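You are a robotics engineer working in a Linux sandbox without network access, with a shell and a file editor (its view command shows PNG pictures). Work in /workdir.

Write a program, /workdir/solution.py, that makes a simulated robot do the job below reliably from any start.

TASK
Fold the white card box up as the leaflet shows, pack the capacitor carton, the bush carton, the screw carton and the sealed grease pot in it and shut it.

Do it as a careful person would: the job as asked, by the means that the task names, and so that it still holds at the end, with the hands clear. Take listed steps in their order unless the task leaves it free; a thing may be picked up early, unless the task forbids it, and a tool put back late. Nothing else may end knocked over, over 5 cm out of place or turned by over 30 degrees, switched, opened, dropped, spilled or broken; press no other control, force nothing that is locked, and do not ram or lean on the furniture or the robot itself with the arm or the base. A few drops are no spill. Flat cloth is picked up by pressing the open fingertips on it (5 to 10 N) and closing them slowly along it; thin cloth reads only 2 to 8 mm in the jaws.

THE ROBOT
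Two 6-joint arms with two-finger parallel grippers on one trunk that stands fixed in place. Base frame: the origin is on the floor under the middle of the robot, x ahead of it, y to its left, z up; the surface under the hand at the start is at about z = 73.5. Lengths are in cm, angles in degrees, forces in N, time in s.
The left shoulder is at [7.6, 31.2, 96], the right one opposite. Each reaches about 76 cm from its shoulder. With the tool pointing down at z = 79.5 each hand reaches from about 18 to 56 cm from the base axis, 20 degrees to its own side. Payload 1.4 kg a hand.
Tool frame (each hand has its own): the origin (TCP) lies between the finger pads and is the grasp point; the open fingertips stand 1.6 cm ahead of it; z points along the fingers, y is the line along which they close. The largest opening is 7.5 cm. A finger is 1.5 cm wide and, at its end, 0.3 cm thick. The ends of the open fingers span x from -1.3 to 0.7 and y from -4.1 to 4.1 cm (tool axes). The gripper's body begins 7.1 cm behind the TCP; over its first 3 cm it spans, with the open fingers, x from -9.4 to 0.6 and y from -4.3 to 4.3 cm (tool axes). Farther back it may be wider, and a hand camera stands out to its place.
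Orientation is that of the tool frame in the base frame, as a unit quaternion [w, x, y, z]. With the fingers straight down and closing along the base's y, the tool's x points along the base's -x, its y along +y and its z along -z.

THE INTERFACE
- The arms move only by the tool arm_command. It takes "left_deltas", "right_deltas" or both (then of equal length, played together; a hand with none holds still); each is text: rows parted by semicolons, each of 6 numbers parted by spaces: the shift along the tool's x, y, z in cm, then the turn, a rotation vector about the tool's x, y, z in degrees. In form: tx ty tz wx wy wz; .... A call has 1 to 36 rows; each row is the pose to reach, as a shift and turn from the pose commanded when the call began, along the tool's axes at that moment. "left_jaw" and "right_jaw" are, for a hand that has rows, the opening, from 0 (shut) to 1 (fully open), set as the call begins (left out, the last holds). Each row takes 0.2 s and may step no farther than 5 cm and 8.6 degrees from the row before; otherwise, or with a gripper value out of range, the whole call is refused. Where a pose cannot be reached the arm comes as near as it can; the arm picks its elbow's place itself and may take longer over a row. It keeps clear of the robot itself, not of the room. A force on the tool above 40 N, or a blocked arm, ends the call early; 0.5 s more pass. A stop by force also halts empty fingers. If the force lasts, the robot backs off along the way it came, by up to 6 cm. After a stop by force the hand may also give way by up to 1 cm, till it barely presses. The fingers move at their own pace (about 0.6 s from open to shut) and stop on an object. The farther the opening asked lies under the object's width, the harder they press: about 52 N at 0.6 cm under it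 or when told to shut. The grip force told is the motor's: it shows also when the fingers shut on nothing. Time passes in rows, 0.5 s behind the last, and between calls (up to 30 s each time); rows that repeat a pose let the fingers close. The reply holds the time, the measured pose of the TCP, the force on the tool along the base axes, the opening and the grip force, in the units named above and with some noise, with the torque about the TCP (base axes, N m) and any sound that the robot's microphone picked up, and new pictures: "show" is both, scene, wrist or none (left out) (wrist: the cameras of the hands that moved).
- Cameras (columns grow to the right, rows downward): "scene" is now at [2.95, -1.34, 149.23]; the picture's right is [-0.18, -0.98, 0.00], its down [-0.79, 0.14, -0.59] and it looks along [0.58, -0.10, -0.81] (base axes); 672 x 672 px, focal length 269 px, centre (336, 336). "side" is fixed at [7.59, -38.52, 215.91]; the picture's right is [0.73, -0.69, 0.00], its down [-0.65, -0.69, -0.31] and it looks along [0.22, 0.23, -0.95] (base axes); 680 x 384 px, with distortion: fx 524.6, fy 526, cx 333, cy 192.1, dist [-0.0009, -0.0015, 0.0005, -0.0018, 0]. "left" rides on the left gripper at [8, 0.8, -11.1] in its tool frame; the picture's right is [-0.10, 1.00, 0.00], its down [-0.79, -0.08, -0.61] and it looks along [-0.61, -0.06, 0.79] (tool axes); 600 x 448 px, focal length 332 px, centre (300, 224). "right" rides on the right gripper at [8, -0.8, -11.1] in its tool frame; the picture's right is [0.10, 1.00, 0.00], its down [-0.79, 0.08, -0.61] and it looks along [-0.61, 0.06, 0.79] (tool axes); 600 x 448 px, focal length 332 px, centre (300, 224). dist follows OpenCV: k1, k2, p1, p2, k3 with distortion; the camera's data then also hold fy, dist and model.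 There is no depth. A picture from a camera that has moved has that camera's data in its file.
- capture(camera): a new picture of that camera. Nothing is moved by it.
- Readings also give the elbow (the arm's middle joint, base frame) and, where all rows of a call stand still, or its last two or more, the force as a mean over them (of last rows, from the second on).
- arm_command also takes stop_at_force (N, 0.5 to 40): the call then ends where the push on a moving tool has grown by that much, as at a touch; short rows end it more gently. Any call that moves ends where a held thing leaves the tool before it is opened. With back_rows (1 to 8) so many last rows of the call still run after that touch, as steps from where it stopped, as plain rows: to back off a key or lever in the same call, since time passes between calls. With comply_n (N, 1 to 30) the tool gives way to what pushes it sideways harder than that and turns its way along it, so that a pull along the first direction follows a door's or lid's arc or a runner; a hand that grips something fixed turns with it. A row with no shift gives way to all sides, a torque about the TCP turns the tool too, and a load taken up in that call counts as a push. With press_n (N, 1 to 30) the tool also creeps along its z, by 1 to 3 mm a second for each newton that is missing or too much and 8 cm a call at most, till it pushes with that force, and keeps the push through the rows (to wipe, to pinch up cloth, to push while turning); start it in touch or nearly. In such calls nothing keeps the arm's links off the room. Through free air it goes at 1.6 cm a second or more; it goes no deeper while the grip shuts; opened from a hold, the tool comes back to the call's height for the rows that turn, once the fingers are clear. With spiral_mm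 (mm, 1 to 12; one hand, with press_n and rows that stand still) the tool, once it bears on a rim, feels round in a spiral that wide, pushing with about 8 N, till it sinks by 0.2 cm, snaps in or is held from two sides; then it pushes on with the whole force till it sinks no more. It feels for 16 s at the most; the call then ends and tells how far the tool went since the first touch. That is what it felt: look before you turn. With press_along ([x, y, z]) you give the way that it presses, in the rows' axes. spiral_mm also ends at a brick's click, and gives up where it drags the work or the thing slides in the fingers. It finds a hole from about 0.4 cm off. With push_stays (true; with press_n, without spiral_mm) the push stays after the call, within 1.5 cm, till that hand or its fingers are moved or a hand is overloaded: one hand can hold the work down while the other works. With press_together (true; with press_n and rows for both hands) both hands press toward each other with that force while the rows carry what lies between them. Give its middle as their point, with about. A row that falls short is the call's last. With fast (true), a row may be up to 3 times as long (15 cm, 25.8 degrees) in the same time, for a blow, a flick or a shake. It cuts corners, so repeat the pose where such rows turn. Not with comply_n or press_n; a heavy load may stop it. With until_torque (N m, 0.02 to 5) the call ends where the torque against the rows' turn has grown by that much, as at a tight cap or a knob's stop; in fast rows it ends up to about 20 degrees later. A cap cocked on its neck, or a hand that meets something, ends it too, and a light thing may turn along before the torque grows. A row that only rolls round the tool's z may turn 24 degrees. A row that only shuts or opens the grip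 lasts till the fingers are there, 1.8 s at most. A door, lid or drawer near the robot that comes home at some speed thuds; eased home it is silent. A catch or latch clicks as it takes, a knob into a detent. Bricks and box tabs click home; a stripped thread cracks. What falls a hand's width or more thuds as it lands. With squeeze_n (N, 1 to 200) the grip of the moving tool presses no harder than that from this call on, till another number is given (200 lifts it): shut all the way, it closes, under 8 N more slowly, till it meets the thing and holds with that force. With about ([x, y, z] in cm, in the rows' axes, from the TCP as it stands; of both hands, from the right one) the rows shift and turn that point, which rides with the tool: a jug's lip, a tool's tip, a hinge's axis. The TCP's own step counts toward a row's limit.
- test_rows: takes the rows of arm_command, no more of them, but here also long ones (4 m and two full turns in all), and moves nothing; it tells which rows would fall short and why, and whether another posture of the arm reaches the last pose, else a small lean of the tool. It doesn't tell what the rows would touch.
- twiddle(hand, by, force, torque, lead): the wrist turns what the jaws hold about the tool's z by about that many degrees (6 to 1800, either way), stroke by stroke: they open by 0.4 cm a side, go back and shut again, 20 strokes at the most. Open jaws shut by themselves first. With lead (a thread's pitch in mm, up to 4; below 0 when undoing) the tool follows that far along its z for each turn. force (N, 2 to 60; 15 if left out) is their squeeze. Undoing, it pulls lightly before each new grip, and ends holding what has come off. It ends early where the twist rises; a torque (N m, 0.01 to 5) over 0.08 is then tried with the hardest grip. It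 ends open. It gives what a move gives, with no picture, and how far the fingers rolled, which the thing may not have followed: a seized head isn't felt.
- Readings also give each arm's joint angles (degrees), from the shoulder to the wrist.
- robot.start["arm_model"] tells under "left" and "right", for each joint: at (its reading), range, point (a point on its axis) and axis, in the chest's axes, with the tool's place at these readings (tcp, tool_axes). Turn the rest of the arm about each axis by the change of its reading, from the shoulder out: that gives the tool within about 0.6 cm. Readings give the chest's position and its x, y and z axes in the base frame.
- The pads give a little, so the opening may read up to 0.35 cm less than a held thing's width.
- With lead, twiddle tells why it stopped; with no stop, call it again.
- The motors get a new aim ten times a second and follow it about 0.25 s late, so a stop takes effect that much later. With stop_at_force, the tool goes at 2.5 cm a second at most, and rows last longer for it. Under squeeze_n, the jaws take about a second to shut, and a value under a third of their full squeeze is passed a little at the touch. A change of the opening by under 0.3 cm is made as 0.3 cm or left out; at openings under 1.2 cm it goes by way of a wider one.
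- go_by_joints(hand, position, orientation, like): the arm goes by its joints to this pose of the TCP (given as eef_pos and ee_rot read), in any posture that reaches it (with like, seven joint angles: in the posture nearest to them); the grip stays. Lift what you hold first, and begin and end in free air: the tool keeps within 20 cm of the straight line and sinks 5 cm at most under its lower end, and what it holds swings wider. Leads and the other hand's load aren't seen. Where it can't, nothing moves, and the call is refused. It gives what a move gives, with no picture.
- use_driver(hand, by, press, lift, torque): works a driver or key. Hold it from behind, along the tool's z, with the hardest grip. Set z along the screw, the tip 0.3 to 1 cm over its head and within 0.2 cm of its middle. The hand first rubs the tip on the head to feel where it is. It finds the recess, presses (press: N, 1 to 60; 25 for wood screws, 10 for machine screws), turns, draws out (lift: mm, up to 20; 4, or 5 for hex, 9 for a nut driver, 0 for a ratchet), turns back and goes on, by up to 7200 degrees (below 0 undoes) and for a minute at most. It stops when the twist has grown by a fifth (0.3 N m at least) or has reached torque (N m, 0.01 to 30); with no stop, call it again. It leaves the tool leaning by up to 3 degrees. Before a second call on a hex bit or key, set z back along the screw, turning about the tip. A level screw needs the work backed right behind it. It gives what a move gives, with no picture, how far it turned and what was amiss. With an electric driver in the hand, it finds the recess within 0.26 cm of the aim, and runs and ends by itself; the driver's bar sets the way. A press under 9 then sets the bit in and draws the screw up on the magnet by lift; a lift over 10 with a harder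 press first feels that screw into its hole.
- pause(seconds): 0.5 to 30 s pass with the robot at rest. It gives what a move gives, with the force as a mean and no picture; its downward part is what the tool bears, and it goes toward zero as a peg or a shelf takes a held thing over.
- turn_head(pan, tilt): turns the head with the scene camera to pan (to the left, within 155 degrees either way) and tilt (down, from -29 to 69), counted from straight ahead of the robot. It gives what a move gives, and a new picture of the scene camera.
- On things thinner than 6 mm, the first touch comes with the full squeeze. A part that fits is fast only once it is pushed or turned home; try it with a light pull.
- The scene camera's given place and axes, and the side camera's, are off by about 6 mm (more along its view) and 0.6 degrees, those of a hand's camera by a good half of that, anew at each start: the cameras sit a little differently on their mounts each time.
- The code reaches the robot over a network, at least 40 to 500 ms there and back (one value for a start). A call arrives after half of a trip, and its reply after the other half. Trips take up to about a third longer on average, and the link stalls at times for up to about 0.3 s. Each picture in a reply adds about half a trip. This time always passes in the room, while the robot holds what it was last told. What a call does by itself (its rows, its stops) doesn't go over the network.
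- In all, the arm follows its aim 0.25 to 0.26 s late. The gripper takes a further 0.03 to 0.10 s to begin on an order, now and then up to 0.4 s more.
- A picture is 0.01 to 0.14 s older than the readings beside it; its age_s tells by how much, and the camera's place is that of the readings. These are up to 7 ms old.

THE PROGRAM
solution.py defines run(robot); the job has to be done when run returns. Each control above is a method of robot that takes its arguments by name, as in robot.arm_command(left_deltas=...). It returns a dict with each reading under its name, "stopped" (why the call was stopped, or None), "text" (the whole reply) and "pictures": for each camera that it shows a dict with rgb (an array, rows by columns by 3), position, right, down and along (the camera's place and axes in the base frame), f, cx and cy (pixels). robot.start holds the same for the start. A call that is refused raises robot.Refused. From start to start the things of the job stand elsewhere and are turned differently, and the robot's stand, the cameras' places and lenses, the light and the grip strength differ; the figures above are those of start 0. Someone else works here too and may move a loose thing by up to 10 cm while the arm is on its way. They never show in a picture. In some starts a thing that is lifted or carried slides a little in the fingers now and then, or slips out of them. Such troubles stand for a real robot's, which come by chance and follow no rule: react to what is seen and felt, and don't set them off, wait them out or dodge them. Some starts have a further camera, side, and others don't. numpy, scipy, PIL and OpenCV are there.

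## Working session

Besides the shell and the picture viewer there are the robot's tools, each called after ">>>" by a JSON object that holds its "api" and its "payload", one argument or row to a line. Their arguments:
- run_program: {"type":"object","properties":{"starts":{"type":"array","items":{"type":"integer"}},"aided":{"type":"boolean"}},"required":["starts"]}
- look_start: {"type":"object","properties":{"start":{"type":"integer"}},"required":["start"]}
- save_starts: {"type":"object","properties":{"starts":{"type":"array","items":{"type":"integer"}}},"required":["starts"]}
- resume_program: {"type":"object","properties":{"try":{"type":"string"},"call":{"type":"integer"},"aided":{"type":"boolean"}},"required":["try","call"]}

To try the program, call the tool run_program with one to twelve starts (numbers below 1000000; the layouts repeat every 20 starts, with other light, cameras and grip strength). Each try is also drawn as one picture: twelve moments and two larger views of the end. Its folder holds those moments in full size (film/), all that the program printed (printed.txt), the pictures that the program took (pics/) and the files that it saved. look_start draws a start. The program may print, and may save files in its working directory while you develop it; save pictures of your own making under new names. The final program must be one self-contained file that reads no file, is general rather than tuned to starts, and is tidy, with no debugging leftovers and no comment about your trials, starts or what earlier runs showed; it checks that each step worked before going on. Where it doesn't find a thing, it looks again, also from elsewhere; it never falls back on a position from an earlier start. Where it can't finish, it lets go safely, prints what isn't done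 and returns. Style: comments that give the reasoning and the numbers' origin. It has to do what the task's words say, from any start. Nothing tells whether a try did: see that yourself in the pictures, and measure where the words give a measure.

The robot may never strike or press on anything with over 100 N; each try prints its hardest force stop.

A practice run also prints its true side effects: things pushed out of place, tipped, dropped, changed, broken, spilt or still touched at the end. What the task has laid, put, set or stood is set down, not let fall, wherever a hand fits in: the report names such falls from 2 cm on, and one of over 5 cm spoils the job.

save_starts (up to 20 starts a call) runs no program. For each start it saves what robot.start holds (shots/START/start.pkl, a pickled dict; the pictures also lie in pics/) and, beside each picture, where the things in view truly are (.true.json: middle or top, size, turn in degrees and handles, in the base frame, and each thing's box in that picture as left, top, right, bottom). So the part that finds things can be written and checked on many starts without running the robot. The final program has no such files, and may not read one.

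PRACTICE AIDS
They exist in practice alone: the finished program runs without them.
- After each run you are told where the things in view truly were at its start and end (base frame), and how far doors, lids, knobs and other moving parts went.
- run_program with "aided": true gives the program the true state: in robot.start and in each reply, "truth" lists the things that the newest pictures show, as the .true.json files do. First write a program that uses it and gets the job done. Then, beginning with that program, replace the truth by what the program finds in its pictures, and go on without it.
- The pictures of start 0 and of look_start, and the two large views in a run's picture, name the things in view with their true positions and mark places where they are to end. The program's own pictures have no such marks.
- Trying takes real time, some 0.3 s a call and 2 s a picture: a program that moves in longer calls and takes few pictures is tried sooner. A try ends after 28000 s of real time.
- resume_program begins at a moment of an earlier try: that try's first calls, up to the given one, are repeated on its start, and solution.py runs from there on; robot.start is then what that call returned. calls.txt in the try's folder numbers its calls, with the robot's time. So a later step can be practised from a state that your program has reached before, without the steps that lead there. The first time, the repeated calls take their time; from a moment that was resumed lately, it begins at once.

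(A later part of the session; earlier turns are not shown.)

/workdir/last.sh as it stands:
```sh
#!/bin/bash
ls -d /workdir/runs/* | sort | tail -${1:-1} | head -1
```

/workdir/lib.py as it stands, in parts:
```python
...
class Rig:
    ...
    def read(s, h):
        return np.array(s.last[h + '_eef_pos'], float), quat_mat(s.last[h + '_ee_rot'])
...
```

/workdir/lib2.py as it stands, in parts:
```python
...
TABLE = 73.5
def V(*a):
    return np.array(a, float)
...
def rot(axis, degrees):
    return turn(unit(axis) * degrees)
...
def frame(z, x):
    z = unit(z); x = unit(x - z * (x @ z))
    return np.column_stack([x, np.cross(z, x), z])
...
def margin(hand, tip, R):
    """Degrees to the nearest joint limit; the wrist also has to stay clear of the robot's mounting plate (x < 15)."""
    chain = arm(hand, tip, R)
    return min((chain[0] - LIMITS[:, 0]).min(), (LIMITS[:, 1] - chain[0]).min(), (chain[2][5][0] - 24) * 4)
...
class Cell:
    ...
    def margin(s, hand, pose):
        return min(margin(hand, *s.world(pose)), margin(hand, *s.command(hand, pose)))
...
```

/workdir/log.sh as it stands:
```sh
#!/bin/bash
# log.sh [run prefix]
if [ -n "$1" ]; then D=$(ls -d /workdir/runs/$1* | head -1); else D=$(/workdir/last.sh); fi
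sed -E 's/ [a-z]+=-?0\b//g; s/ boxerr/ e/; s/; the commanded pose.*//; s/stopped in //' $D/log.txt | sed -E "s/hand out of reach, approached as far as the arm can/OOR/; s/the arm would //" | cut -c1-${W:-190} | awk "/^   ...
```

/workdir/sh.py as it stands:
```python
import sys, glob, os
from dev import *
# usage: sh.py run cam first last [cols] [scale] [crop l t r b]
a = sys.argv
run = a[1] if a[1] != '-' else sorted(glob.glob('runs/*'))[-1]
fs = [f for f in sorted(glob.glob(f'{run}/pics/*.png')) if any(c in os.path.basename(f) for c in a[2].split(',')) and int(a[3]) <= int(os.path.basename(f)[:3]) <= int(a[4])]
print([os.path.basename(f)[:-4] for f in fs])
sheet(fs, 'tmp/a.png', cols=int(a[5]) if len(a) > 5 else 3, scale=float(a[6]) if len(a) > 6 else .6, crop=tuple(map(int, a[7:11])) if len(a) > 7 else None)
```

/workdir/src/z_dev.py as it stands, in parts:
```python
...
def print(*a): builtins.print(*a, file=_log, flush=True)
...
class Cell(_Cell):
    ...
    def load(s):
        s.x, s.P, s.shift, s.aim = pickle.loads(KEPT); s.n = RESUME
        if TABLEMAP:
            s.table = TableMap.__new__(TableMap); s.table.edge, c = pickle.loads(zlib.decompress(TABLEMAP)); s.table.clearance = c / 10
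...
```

```bash
cd /workdir; W=175 ./log.sh 083_start46 | grep -vE "^[0-9]+ (far|near|inner) ok" | cut -c1-175 | head -75
```

```text
===== 0 finding the card [] e -46.7 27.6 171.0 m0
2 survey [ 47.  -27.5 188. ] 0.89004153
===== 2 the side walls [] e 0.3 0.1 -1.0 m0
4 cal right True [ 0.43 -0.1  -0.29] [ 0.11  0.02  0.02  2.28  0.98 -0.07] [] e -0.9 -0.3 -1.2 m185
4 place [ 42.   -20.   187.82] [ 42.   -20.   187.82] off [-3.82  7.95 -0.  ] [] e -0.9 -0.3 -1.2 m185
14 place [ 42.   -20.   189.48] [ 42.   -20.   189.48] off [-0.66  2.05  0.  ] [] e -0.8 -0.2 -0.5 m194
17 cal left True [-0.87  0.23  0.48] [-0.64 -0.99 -0.31  1.63  0.61 -0.98] [] e -0.5 -1.0 -1.7 m198
18 pinch far room 20
   ! 35 row 3 (right hand): the force on the tool passed its limit at 40 N (the reading []
82 place [ 44. -18. 165.] [ 44. -18. 165.] off [  3.67   5.38 -26.27] [far 84/85 ff 0/-6 fb -0/-7] e -0.7 -0.6 -1.7 m111
86 carry far 1 0.24 [-8.09 -1.28  0.5 ]
90 place [ 44. -18. 165.] [ 44. -18. 165.] off [ 0.21  0.22 -0.6 ] [far 84/84 ff 0/-6 fb -0/-7] e -0.6 -0.7 -1.4 m153
90 pinch near room 18
   ! 158 row 3 (right hand): the held thing left the tool
===== 162 the ears [near 83/82 far 84/84 ff 0/-7 fb -0/-7] e -0.9 -0.8 -1.0 m124
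162 place [ 42. -20. 180.] [ 42. -20. 180.] off [-3.09 -1.21 16.02] [near 83/82 far 84/84 ff 0/-7 fb -0/-7] e -0.9 -0.8 -1.0 m124
166 carry near 3 0.24 [-0.01 -0.32  0.  ]
170 place [ 42. -20. 180.] [ 42. -20. 180.] off [0.08 0.12 0.54] [near 83/83 far 84/84 ff 0/-7 fb -0/-7] e -0.8 -0.8 -1.5 m125
177 pin left [-3.45 -4.54 23.9 ] [ 2.46 -7.56  0.77]
197 pin left [-2.34 -5.82 19.5 ] [  3.19 -18.     0.64]
215 near back ok +3 (11, 16) 0.8 [nb 92/92] e -0.7 -1.3 -1.9 m194
216 far back ok +1 (9, 9) 0.6 [fb 90/90] e -0.7 -1.2 -1.9 m203
219 near front ok +3 (14, 17) 0.7 [nf 88/89] e -0.7 -1.2 -1.9 m115
222 far front ok +3 (24, 24) 0.6 [ff 89/89] e -0.7 -1.1 -1.9 m118
===== 222 the front wall [near 76/76 nf 88/89 nb 91/92 far 79/78 ff 89/89 fb 90/90] e -0.7 -1.1 -1.9 m118
222 pinch inner room 20
   ! 239 row 7 (right hand): the force on the tool passed its limit at 40 N (the reading []
311 pin right [-1.    0.93 19.8 ] [3.08 2.21 0.02]
311 [top 2/2 inner 49/50 near 83/83 nf 88/88 nb 91/91 far 85/85 ff 89/89 fb 90/90] e -0.9 -1.4 -2.1 m149
314 hover lead [-19.02   7.01] g 2.4 [ 1. -0.  4.] front -0 top 2 inner 50 near 83 far 85 nf 88 ff 89
325 up lead [-10.41   8.45] g 0.24 [ 4. -8.  1.] front 78 top -2 inner 11 near 83 far 85 nf 88 ff 89
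328 let go lead [-12.67  11.56] g 3.03 [ 1.  1. -2.] front 34 top 2 inner 44 near 83 far 85 nf 88 ff 89
335 roll lead [-7.39  7.62] g 5.31 [ 4. -7.  4.] front 90 top 6 inner 67 near 83 far 85 nf 90 ff 90
339 74 90 [ 1.  0. -1.] lead [-6.55  7.18] g 4.5 [ 5. -9.  3.] front 90 top 8 inner 84 near 83 far 85 nf 91 ff 91
341 75 102 [ 1.  0. -1.] lead [-5.98  6.42] g 4.89 [ 3. -7.  3.] front 90 top 11 inner 100 near 83 far 85 nf 91 ff 92
344 76 114 [ 1. -0. -2.] lead [-5.64  5.43] g 4.59 [-2.  2.  3.] front 91 top 12 inner 115 near 83 far 85 nf 91 ff 92
346 80 126 [ 1. -1. -2.] lead [-5.55  4.3 ] g 4.14 [ 2. -2.  5.] front 90 top 12 inner 126 near 83 far 85 nf 90 ff 90
   ! 347  ["left OOR: row 1 (row 1: the arm can't take that pose from this posture; short by 0.9 cm and 2.0 degree"]
   ! 348 row 2 (left hand): the held thing left the tool
   ! 349  ["left OOR: row 1 (row 1: the arm can't take that pose from this posture; short by 0.5 cm and 1.0 degree"]
351 85 138 [ 1.  2. -7.] lead [-6.26  4.12] g 3.33 [ 1. -4.  7.] front 90 top 14 inner 135 near 85 far 85 nf 90 ff 90
   ! 352 row 3 (left hand): the held thing left the tool
   ! 353  ["left OOR: row 2 (row 2: the arm can't take that pose from this posture; short by 0.6 cm and 1.0 degree"]
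356 88 152 [ -0.   5. -10.] lead [-6.87  2.91] g 2.61 [-1.  0.  7.] front 90 top 27 inner 153 near 87 far 87 nf 90 ff 90
359 shut lead [-8.66  3.02] g 0.84 [-1.  5. -1.] front 90 top 57 inner 179 near 88 far 88 nf 90 ff 90
367 pressed [-5.63 -9.16  5.9 ] [-4.9   3.61 29.8 ] lead [-7.88  1.29] g 1.29 [-0. -1.  0.] front 90 top 55 inner 175 near 88 far 88 nf 90 ff 90
370 eased 0 lead [-8.05  1.31] g 1.32 [-1. -1.  1.] front 90 top 59 inner 176 near 88 far 88 nf 90 ff 90
373 eased 0 lead [-8.24  1.28] g 1.29 [ 1. -2.  1.] front 90 top 75 inner 179 near 89 far 89 nf 90 ff 90
376 eased 0 lead [-8.29  1.28] g 1.26 [ 2. -2.  2.] front 90 top 78 inner 180 near 89 far 89 nf 90 ff 90
379 eased 0 lead [-8.27  1.29] g 1.26 [ 3. -1.  2.] front 90 top 79 inner 179 near 89 far 89 nf 90 ff 90
   ! 381  ["left OOR: row 5 (row 5: the arm can't take that pose from this posture; short by 2.5 cm and 0.0 degree"]
382 open lead [-6.11  4.09] g 3.99 [ 1. -2.  1.] front 90 top 73 inner 179 near 88 far 88 nf 90 ff 90
the front wall: the tabs did not click
===== 384 the front wall [front 90/90 top 80/73 inner 180/179 near 89/88 nf 90/90 nb 91/91 far 89/88 ff 90/90 fb 90/90] e -1.0 -0.7 -1.1 m70
402 pin right [ 0.33  1.07 18.8 ] [3.18 2.01 0.02]
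402 [front 90/90 top 80/72 inner 180/179 near 83/91 nf 90/90 nb 91/91 far 89/90 ff 90/90 fb 90/90] e -0.9 -1.4 -1.2 m57
409 roll lead [-7.31  7.73] g 5.31 [ 2. -3.  0.] front 90 top 72 inner 179 near 90 far 90 nf 90 ff 90
411 74 90 [-0.  0. -2.] lead [-6.61  7.23] g 4.5 [ 3. -5.  1.] front 90 top 72 inner 179 near 90 far 90 nf 90 ff 90
413 75 102 [-0.  0. -2.] lead [-5.9   6.33] g 4.8 [ 3. -5.  0.] front 90 top 72 inner 179 near 90 far 90 nf 90 ff 90
415 76 114 [-0.  1. -2.] lead [-5.73  5.36] g 4.8 [-3.  7. -2.] front 90 top 72 inner 179 near 90 far 90 nf 90 ff 90
   ! 416  ["left OOR: row 1 (row 1: the arm can't take that pose from this posture; short by 0.5 cm and 1.0 degree"]
419 80 126 [-1.  2. -6.] lead [-5.89  4.67] g 4.32 [-2.  4. -2.] front 90 top 72 inner 179 near 90 far 90 nf 90 ff 90
   ! 420  ["left OOR: row 1 (row 1: the arm can't take that pose from this posture; short by 0.5 cm and 1.0 degree"]
423 85 138 [ -3.   5. -12.] lead [-6.29  4.1 ] g 3.42 [ 0. -3.  2.] front 90 top 71 inner 179 near 90 far 90 nf 90 ff 90
427 88 152 [ -4.   8. -14.] lead [-6.7   2.89] g 2.7 [-2.  1.  1.] front 90 top 70 inner 179 near 88 far 88 nf 90 ff 90
429 shut lead [-8.69  3.55] g 0.93 [-8. 12. -0.] front 90 top 70 inner 180 near 88 far 88 nf 90 ff 90
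   ! 431  ["left OOR: row 1 (row 1: the arm can't take that pose from this posture; short by 0.6 cm and 1.0 degree"]
439 pressed [-5.76 -9.67  5.55] [-1.27  0.35 22.4 ] lead [-8.43  2.09] g 1.23 [-1.  2.  0.] front 90 top 70 inner 176 near 88 far 88 nf 90 ff 90
442 eased 0 lead [-8.41  2.12] g 1.26 [ 3. -3.  0.] front 90 top 70 inner 177 near 88 far 88 nf 90 ff 90
445 eased 0 lead [-8.26  2.06] g 1.38 [-1.  0.  0.] front 90 top 70 inner 177 near 88 far 88 nf 90 ff 90
448 eased 0 lead [-8.32  2.12] g 1.26 [ 2. -2.  0.] front 90 top 70 inner 179 near 88 far 88 nf 90 ff 90
   ! 450  ['heard: click, click']
451 eased 2 lead [-8.42  2.06] g 1.29 [ 0. -1. -0.] front 90 top 80 inner 179 near 89 far 89 nf 90 ff 90
   ! 453  ["left OOR: row 5 (row 5: the arm can't take that pose from this posture; short by 2.6 cm and 0.0 degree"]
454 open lead [-6.83  4.6 ] g 3.99 [ 1. -1.  0.] front 90 top 80 inner 179 near 89 far 89 nf 90 ff 90
```

View /workdir/runs/083_start46/film.png

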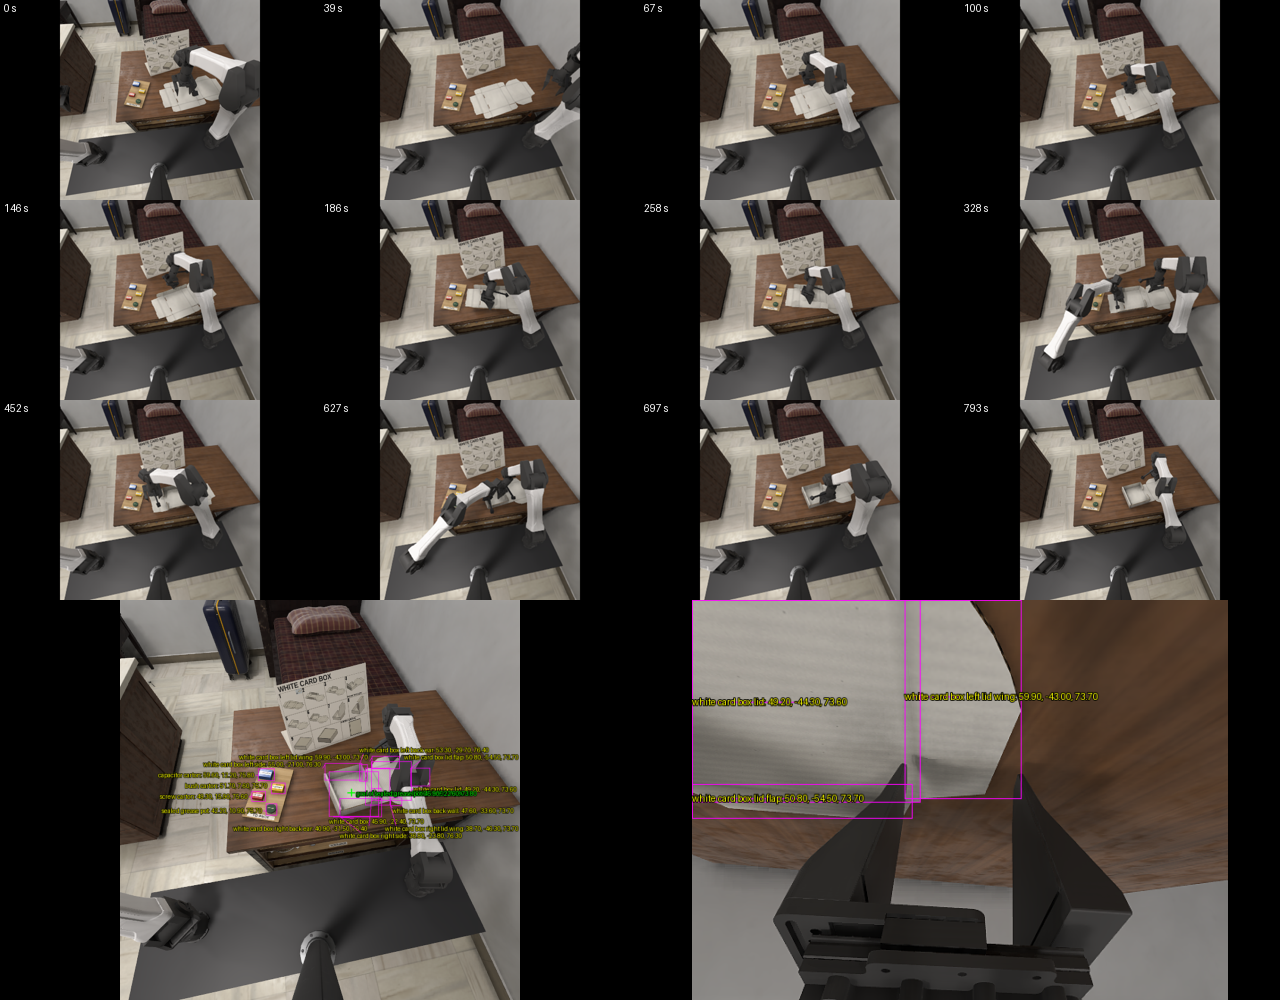

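```bash
cd /workdir; sed -n '455,468p' runs/083_start46/calls.txt | cut -c1-260; W=175 ./log.sh 083_start46 | grep -E "^[0-9]+ (inner) " | cut -c1-120; python3 - <<'E'
import pickle,glob,numpy as np
np.set_printoptions(precision=1,suppress=True)
for f in sorted(glob.glob('/workdir/runs/083_start46/s*.pkl')):
    n=int(f[-7:-4])
    if 200<n<460:
        d=pickle.load(open(f,'rb')); print(n,d['tbox'],end=' | ')
E
```

```text
455 779.1 s arm_command
456 782.7 s arm_command
457 782.8 s capture
458 784.4 s arm_command
459 787.5 s arm_command
460 788.2 s arm_command
461 789.1 s arm_command
462 789.9 s arm_command
463 790.7 s arm_command
464 791.3 s arm_command
465 792.0 s arm_command
466 792.9 s arm_command
232 inner ok +1 (47, 49) 2.2 [inner 6/6] e -0.7 -1.2 -2.2 m156
241 inner ok +1 (46, 53) 2.4 [inner 6/7] e -0.8 -1.1 -1.6 m155
251 inner ok +1 (46, 47) 2.3 [inner 11/14] e -0.8 -1.3 -1.6 m156
259 inner ok +1 (57, 57) 1.9 [inner 19/21] e -0.8 -1.3 -1.8 m99
268 inner ok +1 (57, 57) 1.7 [inner 27/30] e -0.7 -1.4 -1.7 m101
278 inner ok +1 (57, 57) 1.5 [inner 34/36] e -0.7 -1.4 -1.7 m98
287 inner ok +1 (58, 58) 1.4 [inner 39/41] e -0.6 -1.4 -1.7 m96
296 inner ok +1 (57, 58) 1.2 [inner 49/50] e -0.6 -1.3 -1.6 m94
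205 [  42.7  -20.1 -179. ] | 213 [  42.7  -20.2 -179. ] | 215 [  42.7  -20.2 -179. ] | 216 [  42.7  -20.2 -179. ] | 217 [  42.7  -20.2 -179. ] | 219 [  42.7  -20.2 -179. ] | 220 [  42.7  -20.2 -179. ] | 222 [  42.7  -20.2 -179. ] | 224 [  42.7  -20.2 -179. ] | 232 [  43.5  -20.5 -176. ] | 241 [  44.   -21.2 -175. ] | 251 [  44.6  -21.3 -173. ] | 259 [  44.9  -21.5 -172. ] | 268 [  44.9  -21.5 -172. ] | 278 [  44.9  -21.5 -172. ] | 287 [  44.8  -21.5 -172. ] | 296 [  44.8  -21.6 -172. ] | 298 [  44.8  -21.6 -172. ] | 303 [  45.1  -21.5 -172. ] | 308 [  45.4  -21.4 -171. ] | 313 [  45.4  -21.4 -171. ] | 387 [  45.5  -22.1 -172. ] | 389 [  45.5  -22.1 -172. ] | 394 [  45.6  -22.1 -171. ] | 399 [  45.7  -22.1 -172. ] | 457 [  45.8  -22.2 -171. ] | 
```

```bash
cd /workdir; for s in 43 52 57; do echo "-- $s"; W=170 ./log.sh 083_start$s | sed -n '/= [0-9]* packing/,$p' | grep -E "place|carry|plan|drop|grasp|final|!|seen True|seen False|cornered|parked|approach" | cut -c1-150 | head -32; done
```

```text
-- 43
469 place [ 39.    -8.62 183.  ] [ 39.    -8.62 183.  ] off [-2.55 10.7   5.56] [front 90/90 top 80/78 inner 180/179 back 43/29 flap 59/58 near 89/89 
471 approach: look failed [front 90/90 top 80/78 inner 180/179 back 43/19 flap 59/81 near 89/89 nf 90/90 nb 92/91 nw 95/94 far 89/89 ff 90/90 fb 92/91
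481 carry far 0 0.24 [3.61 0.69 0.6 ]
485 place [ 39.    -8.62 183.  ] [ 39.    -8.62 183.  ] off [ 0.03 -0.49  0.18] [front 90/90 top 80/78 inner 179/179 back 26/25 flap 59/59 near 89/89 
489 left cap m0.09 z1.2 e-0.2,1.8,2 | bus m0.20 z1.2! e0.8,1.9,2
   plan 3.40 w4.0 slant 15 [ 3.9 -2.5]
494 grasp capacitor carton 4.0 3.92 10.5 [ 2.18 -0.41  0.4 ]
498 drop capacitor carton True 3.92 [-0.41  1.92  7.3 ] [ 0.02 -0.06  0.31]
   plan 3.01 w3.4 slant 22 [4.2 4.1]
509 grasp bush carton 3.4 3.35 11.2 [ 3.   -0.15  0.6 ]
513 drop bush carton True 3.35 [ 3.11 -5.67  5.2 ] [ 0.08 -0.14  0.36]
517 left cap m0.68 z0.3! e1.6,0.3,59 | bus m0.04 z0.3 e1.5,0.8,2
   plan 3.50 w3.0 slant 15 [-4.2 -2.8]
524 grasp screw carton 3.0 2.92 11.1 [ 0.14  0.69 -0.1 ]
528 drop screw carton True 2.92 [-4.47  4.83  2.4 ] [-0.03 -0.02  0.26]
   plan -0.70 w4.0 slant 15 [-4.2 -2.8]
539 grasp sealed grease pot 4.0 3.89 10.4 [-0.14  1.31 -0.4 ]
543 drop sealed grease pot True 3.92 [ 5.71 -6.56 16.7 ] [-0.   -0.09  1.26]
560 cornered R [5.98 5.62] [0. 4. 3.] L [-8.47  5.05] [ 0. -2.  2.] box [-0.96 -1.03] back 90 lid 63 flap 59 nw 94 fw 94
562 seen True [front 90/90 top 80/77 inner 178/179 back 90/90 lid 63/63 flap 58/59 near 89/89 nf 90/90 nb 91/91 nw 96/94 far 89/89 ff 90/90 fb 92/91 f
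596 final True [front 90/90 top 80/77 inner 178/179 back 89/88 lid 92/90 flap 87/89 near 89/89 nf 90/90 nb 91/90 nw 96/94 far 89/89 ff 89/90 fb 92/90 
599 parked R [39.02 24.06] [ 1. -1. -1.] L [-56.67  23.94] [ 5.  3. -3.] box [-0.96 -0.42] back 88 lid 90 flap 89 nw 94 fw 93
-- 52
531 place [ 39.    -8.62 183.  ] [ 39.    -8.62 183.  ] off [-3.15 11.24  4.39] [front 90/90 top 80/77 inner 180/179 back 43/29 flap 57/57 near 89/89 
533 approach: look failed [front 90/90 top 80/77 inner 180/179 back 43/23 flap 57/96 near 89/89 nf 90/90 nb 93/92 nw 87/87 far 89/89 ff 90/90 fb 91/89
543 carry far 0 0.24 [ 4.68  2.13 -0.2 ]
547 place [ 39.    -8.62 183.  ] [ 39.    -8.62 183.  ] off [ 0.14 -0.23  0.16] [front 89/90 top 80/77 inner 180/179 back 28/26 flap 57/57 near 88/89 
551 left cap m0.07 z1.2 e-1.5,0.2,-2 | bus m0.05 z1.2 e-1.7,0.3,0 | scr m0.68 z1.2! e-0.3,0.7,-50
   plan 3.40 w4.0 slant 15 [ 3.9 -2.5]
556 grasp capacitor carton 4.0 3.96 6.2 [-0.2   0.01  0.4 ]
560 drop capacitor carton True 3.96 [ 1.16 -2.57  4.5 ] [ 0.13 -0.23  0.07]
566 left bus m0.04 z1.2 e-1.6,0.1,-2 | scr m0.65 z1.2! e0.1,-0.2,-74 | sea m0.03 z1.2 e-1.7,0.3,0
   plan 3.01 w3.4 slant 22 [4.2 4.1]
571 grasp bush carton 3.4 3.34 8.0 [ 0.35 -0.92  0.5 ]
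573 approach: look failed [front 89/90 top 80/77 inner 180/179 back 28/26 flap 57/57 near 89/89 nf 90/90 nb 91/92 nw 88/87 far 89/89 ff 90/90 fb 90/89
579 drop bush carton True 3.34 [ 1.08 -0.36  3.7 ] [0.13 0.07 0.21]
   plan 3.29 w3.0 slant 5 [-4.2 -2.8]
590 grasp screw carton 3.0 2.94 8.9 [-0.67  0.54  0.2 ]
594 drop screw carton True 2.94 [ 3.99 -4.4   2.9 ] [-0.   -0.01  0.18]
598 left cap m0.59 z0.3! e-0.6,-0.2,63 | bus m0.05 z0.3 e-1.5,-0.4,-1 | scr m0.04 z0.3 e-1.3,-0.4,0
   plan -0.70 w4.0 slant 15 [-4.2 -2.8]
605 grasp sealed grease pot 4.0 3.9 6.1 [-2.46  0.82 -0.9 ]
609 drop sealed grease pot True 3.92 [ 3.8  -3.91 10.3 ] [0.05 0.08 0.94]
613 left cap m0.56 z0.3! e-0.7,-0.1,61 | bus m0.05 z0.3 e-1.4,-0.4,-1 | scr m0.58 z0.3! e-2.1,0.6,-3 | sea m0.14 z0.3 e-0.5,-1.2,0
626 cornered R [5.99 5.66] [2. 7. 7.] L [-8.61  4.96] [-2. -2.  1.] box [1.96 0.5 ] back 90 lid 64 flap 58 nw 87 fw 95
628 seen True [front 89/90 top 80/76 inner 180/179 back 91/90 lid 64/64 flap 53/53 near 89/89 nf 90/90 nb 91/92 nw 89/87 far 89/89 ff 90/90 fb 90/91 f
   ! 653 row 1 (left hand): the held thing left the tool
663 final True [front 89/90 top 81/76 inner 181/179 back 89/88 lid 92/91 flap 87/88 near 89/89 nf 89/90 nb 91/90 nw 89/88 far 89/89 ff 90/90 fb 90/90 
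666 parked R [38.47 23.76] [ 1. -1.  1.] L [-57.39  24.15] [ 3.  2. -1.] box [1.71 1.19] back 88 lid 91 flap 88 nw 88 fw 95
-- 57
502 place [ 39.    -8.62 183.  ] [ 39.    -8.62 183.  ] off [-2.68 10.91  0.56] [front 90/90 top 80/79 inner 180/179 back 43/29 flap 57/57 near 89/89 
504 approach: look failed [front 90/90 top 80/79 inner 180/179 back 43/20 flap 57/63 near 89/89 nf 90/90 nb 90/89 nw 90/89 far 89/89 ff 90/90 fb 92/92
516 carry far 0 0.23 [-0.61 -0.16 -0.1 ]
520 place [ 39.    -8.62 183.  ] [ 39.    -8.62 183.  ] off [-0.32 -0.53  0.67] [front 90/90 top 80/79 inner 180/179 back 24/22 flap 57/57 near 88/89 
   plan 3.40 w4.0 slant 15 [ 3.9 -2.5]
   plan 3.40 w4.0 slant 15 [ 3.9 -2.5]
531 grasp capacitor carton 4.0 3.98 5.3 [ 1.58 -0.46 -1.1 ]
535 drop capacitor carton True 3.98 [0.81 0.26 2.8 ] [-0.04  0.04 -0.08]
   plan 3.01 w3.4 slant 22 [4.2 4.1]
   plan 3.01 w3.4 slant 22 [4.2 4.1]
   plan 3.01 w3.4 slant 22 [4.2 4.1]
   plan 3.01 w3.4 slant 22 [4.2 4.1]
552 grasp bush carton 3.4 3.39 7.1 [ 0.83  0.56 -0.2 ]
556 drop bush carton True 3.35 [ 2.13 -3.7   3.2 ] [-0.07 -0.08  0.17]
560 left cap m0.71 z0.3! e1.0,-1.1,55 | bus m0.05 z0.3 e0.4,-0.5,0
   plan 3.50 w3.0 slant 15 [-4.2 -2.8]
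   plan 3.50 w3.0 slant 15 [-4.2 -2.8]
   plan 3.50 w3.0 slant 15 [-4.2 -2.8]
   plan 3.50 w3.0 slant 15 [-4.2 -2.8]
573 grasp screw carton 3.0 2.92 11.1 [ 0.42  0.48 -0.3 ]
577 drop screw carton True 2.92 [ 1.84 -1.58  1.  ] [-0.17 -0.08  0.05]
581 left cap m0.59 z0.3! e1.2,-0.2,63 | bus m0.05 z0.3 e0.3,-0.4,-2 | scr m0.05 z0.3 e0.5,-0.6,-2
   plan -0.70 w4.0 slant 15 [-4.2 -2.8]
588 grasp sealed grease pot 4.0 3.9 10.4 [-0.51 -0.28  2.5 ]
592 drop sealed grease pot True 3.9 [1.62 0.33 8.8 ] [-0.16  0.18  0.89]
596 left cap m0.62 z0.3 e1.2,-1.2,67 | bus m0.05 z0.3 e0.5,-0.3,-2 | scr m0.78 z0.3! e-0.1,1.6,-82 | sea m0.13 z0.3 e1.4,-1.3,0
609 cornered R [5.94 5.65] [-1.  3.  3.] L [-8.51  5.04] [-1. -1.  1.] box [-0.2   0.73] back 90 lid 64 flap 57 nw 89 fw 92
611 seen True [front 92/90 top 80/77 inner 180/179 back 90/90 lid 65/63 flap 55/56 near 89/89 nf 91/90 nb 89/90 nw 91/89 far 88/89 ff 90/90 fb 91/91 f
645 final True [front 92/90 top 80/77 inner 180/179 back 89/88 lid 92/91 flap 87/89 near 91/89 nf 91/90 nb 89/90 nw 91/89 far 89/89 ff 90/90 fb 91/90 
648 parked R [39.65 24.07] [ 2. -3. -0.] L [-56.38  24.13] [-1. -1.  1.] box [-0.11  1.03] back 88 lid 91 flap 89 nw 89 fw 91
```

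```bash
cd /workdir; cat > tmp/t1.py <<'E'
exec(open('/workdir/lib2.py').read())
np.set_printoptions(precision=1,suppress=True,linewidth=200)
for box in (V(39,-8.6,183),V(39,-6,183),V(42,-5.8,183),V(42,-5.8,160)):
  B=rot(Z,box[2]); o=V(*box[:2],TABLE)
  for place in (V(-4,3.5,T),V(-4.2,-2.8,T),V(4.2,4.1,T)):
    for slant in (5,15,22,29):
        tilt = frame(-Z - np.tan(np.radians(slant)) * X, X)
        r=[]
        for yaw in range(-180,180,30):
            R=B@rot(Z,yaw)@tilt
            r.append(min(margin('left',o+B@(place+Z*(.7+h)),R) for h in (0,7)))
        if slant in (5,15): print(box,place[:2],slant,np.round(r).astype(int))
E
python3 tmp/t1.py; W=170 ./log.sh 083_start57 | sed -n '/= [0-9]* packing/,$p' | grep -E "^5[3-7][0-9] left" | head -12; grep -h "plan" runs/080*/log.txt | head
```

```text
[ 39.   -8.6 183. ] [-4.   3.5] 5 [-23 -32 -42 -50 -54 -53 -47 -38 -28 -22 -53 -39]
[ 39.   -8.6 183. ] [-4.   3.5] 15 [-50 -38 -29 -21 -18 -19 -24 -33 -42 -55 -61 -60]
[ 39.   -8.6 183. ] [-4.2 -2.8] 5 [-13  12   5 -12 -16 -16 -11   7  12 -17 -48 -44]
[ 39.   -8.6 183. ] [-4.2 -2.8] 15 [-16   2  17  28  33  33  26  15   0 -20 -49 -46]
[ 39.   -8.6 183. ] [4.2 4.1] 5 [  0   7 -11 -18 -20 -18 -12   7   2 -29 -61 -31]
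[ 39.   -8.6 183. ] [4.2 4.1] 15 [-14   6  20  29  31  29  21   7 -13 -32 -61 -34]
[ 39.  -6. 183.] [-4.   3.5] 5 [-10 -17 -26 -34 -38 -37 -32 -23 -14 -20 -51 -41]
[ 39.  -6. 183.] [-4.   3.5] 15 [-36 -23 -14  -7   8   6  -9 -17 -26 -39 -52 -44]
[ 39.  -6. 183.] [-4.2 -2.8] 5 [-15  16  17  14   9   9  14  16  17 -14 -46 -46]
[ 39.  -6. 183.] [-4.2 -2.8] 15 [-19  10  22  32  37  37  32  22  11 -18 -47 -48]
[ 39.  -6. 183.] [4.2 4.1] 5 [ -2  17  15  12   7  11  15  17   4 -27 -59 -33]
[ 39.  -6. 183.] [4.2 4.1] 15 [ -6  15  27  35  38  36  28  17   0 -30 -59 -36]
[ 42.   -5.8 183. ] [-4.   3.5] 5 [-23 -31 -41 -50 -54 -54 -49 -40 -30 -22 -49 -44]
[ 42.   -5.8 183. ] [-4.   3.5] 15 [-52 -40 -30 -22 -18 -19 -23 -32 -41 -54 -61 -61]
[ 42.   -5.8 183. ] [-4.2 -2.8] 5 [-17  10  -2 -14 -19 -19 -15  -8  10 -12 -43 -49]
[ 42.   -5.8 183. ] [-4.2 -2.8] 15 [-21  -7  13  25  30  31  26  16  -2 -18 -45 -50]
[ 42.   -5.8 183. ] [4.2 4.1] 5 [ -5  11  -4 -13 -16 -15  -9   9   7 -24 -56 -36]
[ 42.   -5.8 183. ] [4.2 4.1] 15 [-13   7  20  30  34  32  24  12  -6 -28 -57 -38]
[ 42.   -5.8 160. ] [-4.   3.5] 5 [-34 -24 -33 -43 -50 -53 -51 -45 -36 -26 -27 -58]
[ 42.   -5.8 160. ] [-4.   3.5] 15 [-58 -47 -36 -26 -19 -17 -18 -24 -33 -43 -56 -61]
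[ 42.   -5.8 160. ] [-4.2 -2.8] 5 [-41  -9 -13 -22 -30 -34 -33 -28 -19 -10 -20 -52]
[ 42.   -5.8 160. ] [-4.2 -2.8] 15 [-43 -31 -19 -10   9  15  14   3 -13 -22 -35 -53]
[ 42.   -5.8 160. ] [4.2 4.1] 5 [-29   2  19  18  16  15  16  18  19   0 -32 -61]
[ 42.   -5.8 160. ] [4.2 4.1] 15 [-32  -2  19  30  37  40  37  29  18  -4 -34 -61]
539 left cap m0.06 z0.3 e0.5,-0.4,-1
541 left bus m0.05 z1.2 e0.9,-0.1,-1 | scr m0.34 z1.2 e1.1,0.0,-3 | sea m0.05 z1.2 e0.6,0.0,0
543 left bus m0.37 z1.2 e0.9,0.0,2 | scr m0.43 z1.2 e1.4,0.0,83 | sea m0.06 z1.2 e0.4,0.1,0
545 left bus m0.45 z1.2 e0.6,-0.4,-16 | scr m0.09 z1.2 e0.7,0.3,-1 | sea m0.08 z1.2 e0.2,0.3,0
547 left bus m0.06 z1.2 e1.0,0.1,0 | scr m0.11 z1.2 e0.6,0.5,-1 | sea m0.07 z1.2 e0.1,0.6,0
549 left bus m0.44 z1.2 e0.7,-0.4,-14 | scr m0.10 z1.2 e0.7,0.3,-3 | sea m0.09 z1.2 e0.1,0.3,0
560 left cap m0.71 z0.3! e1.0,-1.1,55 | bus m0.05 z0.3 e0.4,-0.5,0
562 left scr m0.06 z1.2 e0.8,0.0,-1 | sea m0.03 z1.2 e0.5,-0.1,0
564 left scr m0.37 z1.2 e0.6,-0.4,-13 | sea m0.15 z1.2 e0.5,-0.2,0
566 left scr m0.08 z1.2 e0.9,-0.0,-1 | sea m0.07 z1.2 e0.6,-0.2,0
568 left scr m0.38 z1.2 e0.6,-0.3,-13 | sea m0.12 z1.2 e0.5,-0.1,0
570 left scr m0.08 z1.2 e0.8,0.0,-1 | sea m0.06 z1.2 e0.5,-0.1,0
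```

```bash
cd /workdir; python3 sh.py runs/083_start57 left 562 566 3 .7
```

```text
[]Traceback (most recent call last):
  File "/workdir/sh.py", line 8, in <module>
    sheet(fs, 'tmp/a.png', cols=int(a[5]) if len(a) > 5 else 3, scale=float(a[6]) if len(a) > 6 else .6, crop=tuple(map(int, a[7:11])) if len(a) > 7 else None)
    ~~~~~^^^^^^^^^^^^^^^^^^^^^^^^^^^^^^^^^^^^^^^^^^^^^^^^^^^^^^^^^^^^^^^^^^^^^^^^^^^^^^^^^^^^^^^^^^^^^^^^^^^^^^^^^^^^^^^^^^^^^^^^^^^^^^^^^^^^^^^^^^^^^^^^^^^^^^
  File "/workdir/dev.py", line 17, in sheet
    w = max(i.width for i in ims); h = max(i.height for i in ims)
ValueError: max() iterable argument is empty
```

View /workdir/tmp/a.png

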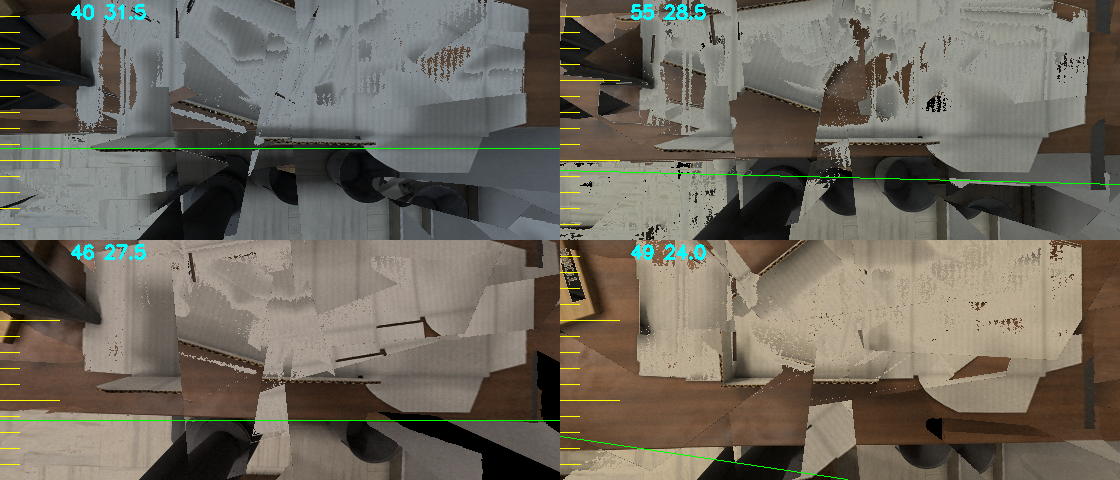

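```bash
cd /workdir; ls runs/083_start57/pics | grep png | wc -l; ls runs/083_start57/pics | grep png | tail -8; ls runs/083_start57/pics | head -4; du -sh runs; df -h /workdir | tail -1
```

```text
137
685_left.png
688_left.png
691_left.png
694_left.png
697_scene.png
700_scene.png
703_left.png
705_scene.png
000_left.json
000_left.png
000_right.json
000_right.png
2.2G	runs
/dev/vda        252G  3.7G   78G   5% /
```

```bash
cd /workdir; ls runs/083_start57/pics | grep png | tail -42 | head -24 | tr '\n' ' '; python3 sh.py runs/083_start57 left 600 625 3 .7
```

```text
577_scene.png 579_left.png 581_left.png 583_left.png 588_left.png 594_left.png 596_left.png 598_left.png 600_left.png 602_left.png 604_left.png 610_left.png 616_left.png 618_left.png 620_left.png 622_left.png 624_left.png 626_left.png 631_left.png 637_left.png 639_left.png 641_left.png 647_left.png 653_left.png ['600_left', '602_left', '604_left', '610_left', '616_left', '618_left', '620_left', '622_left', '624_left']
```

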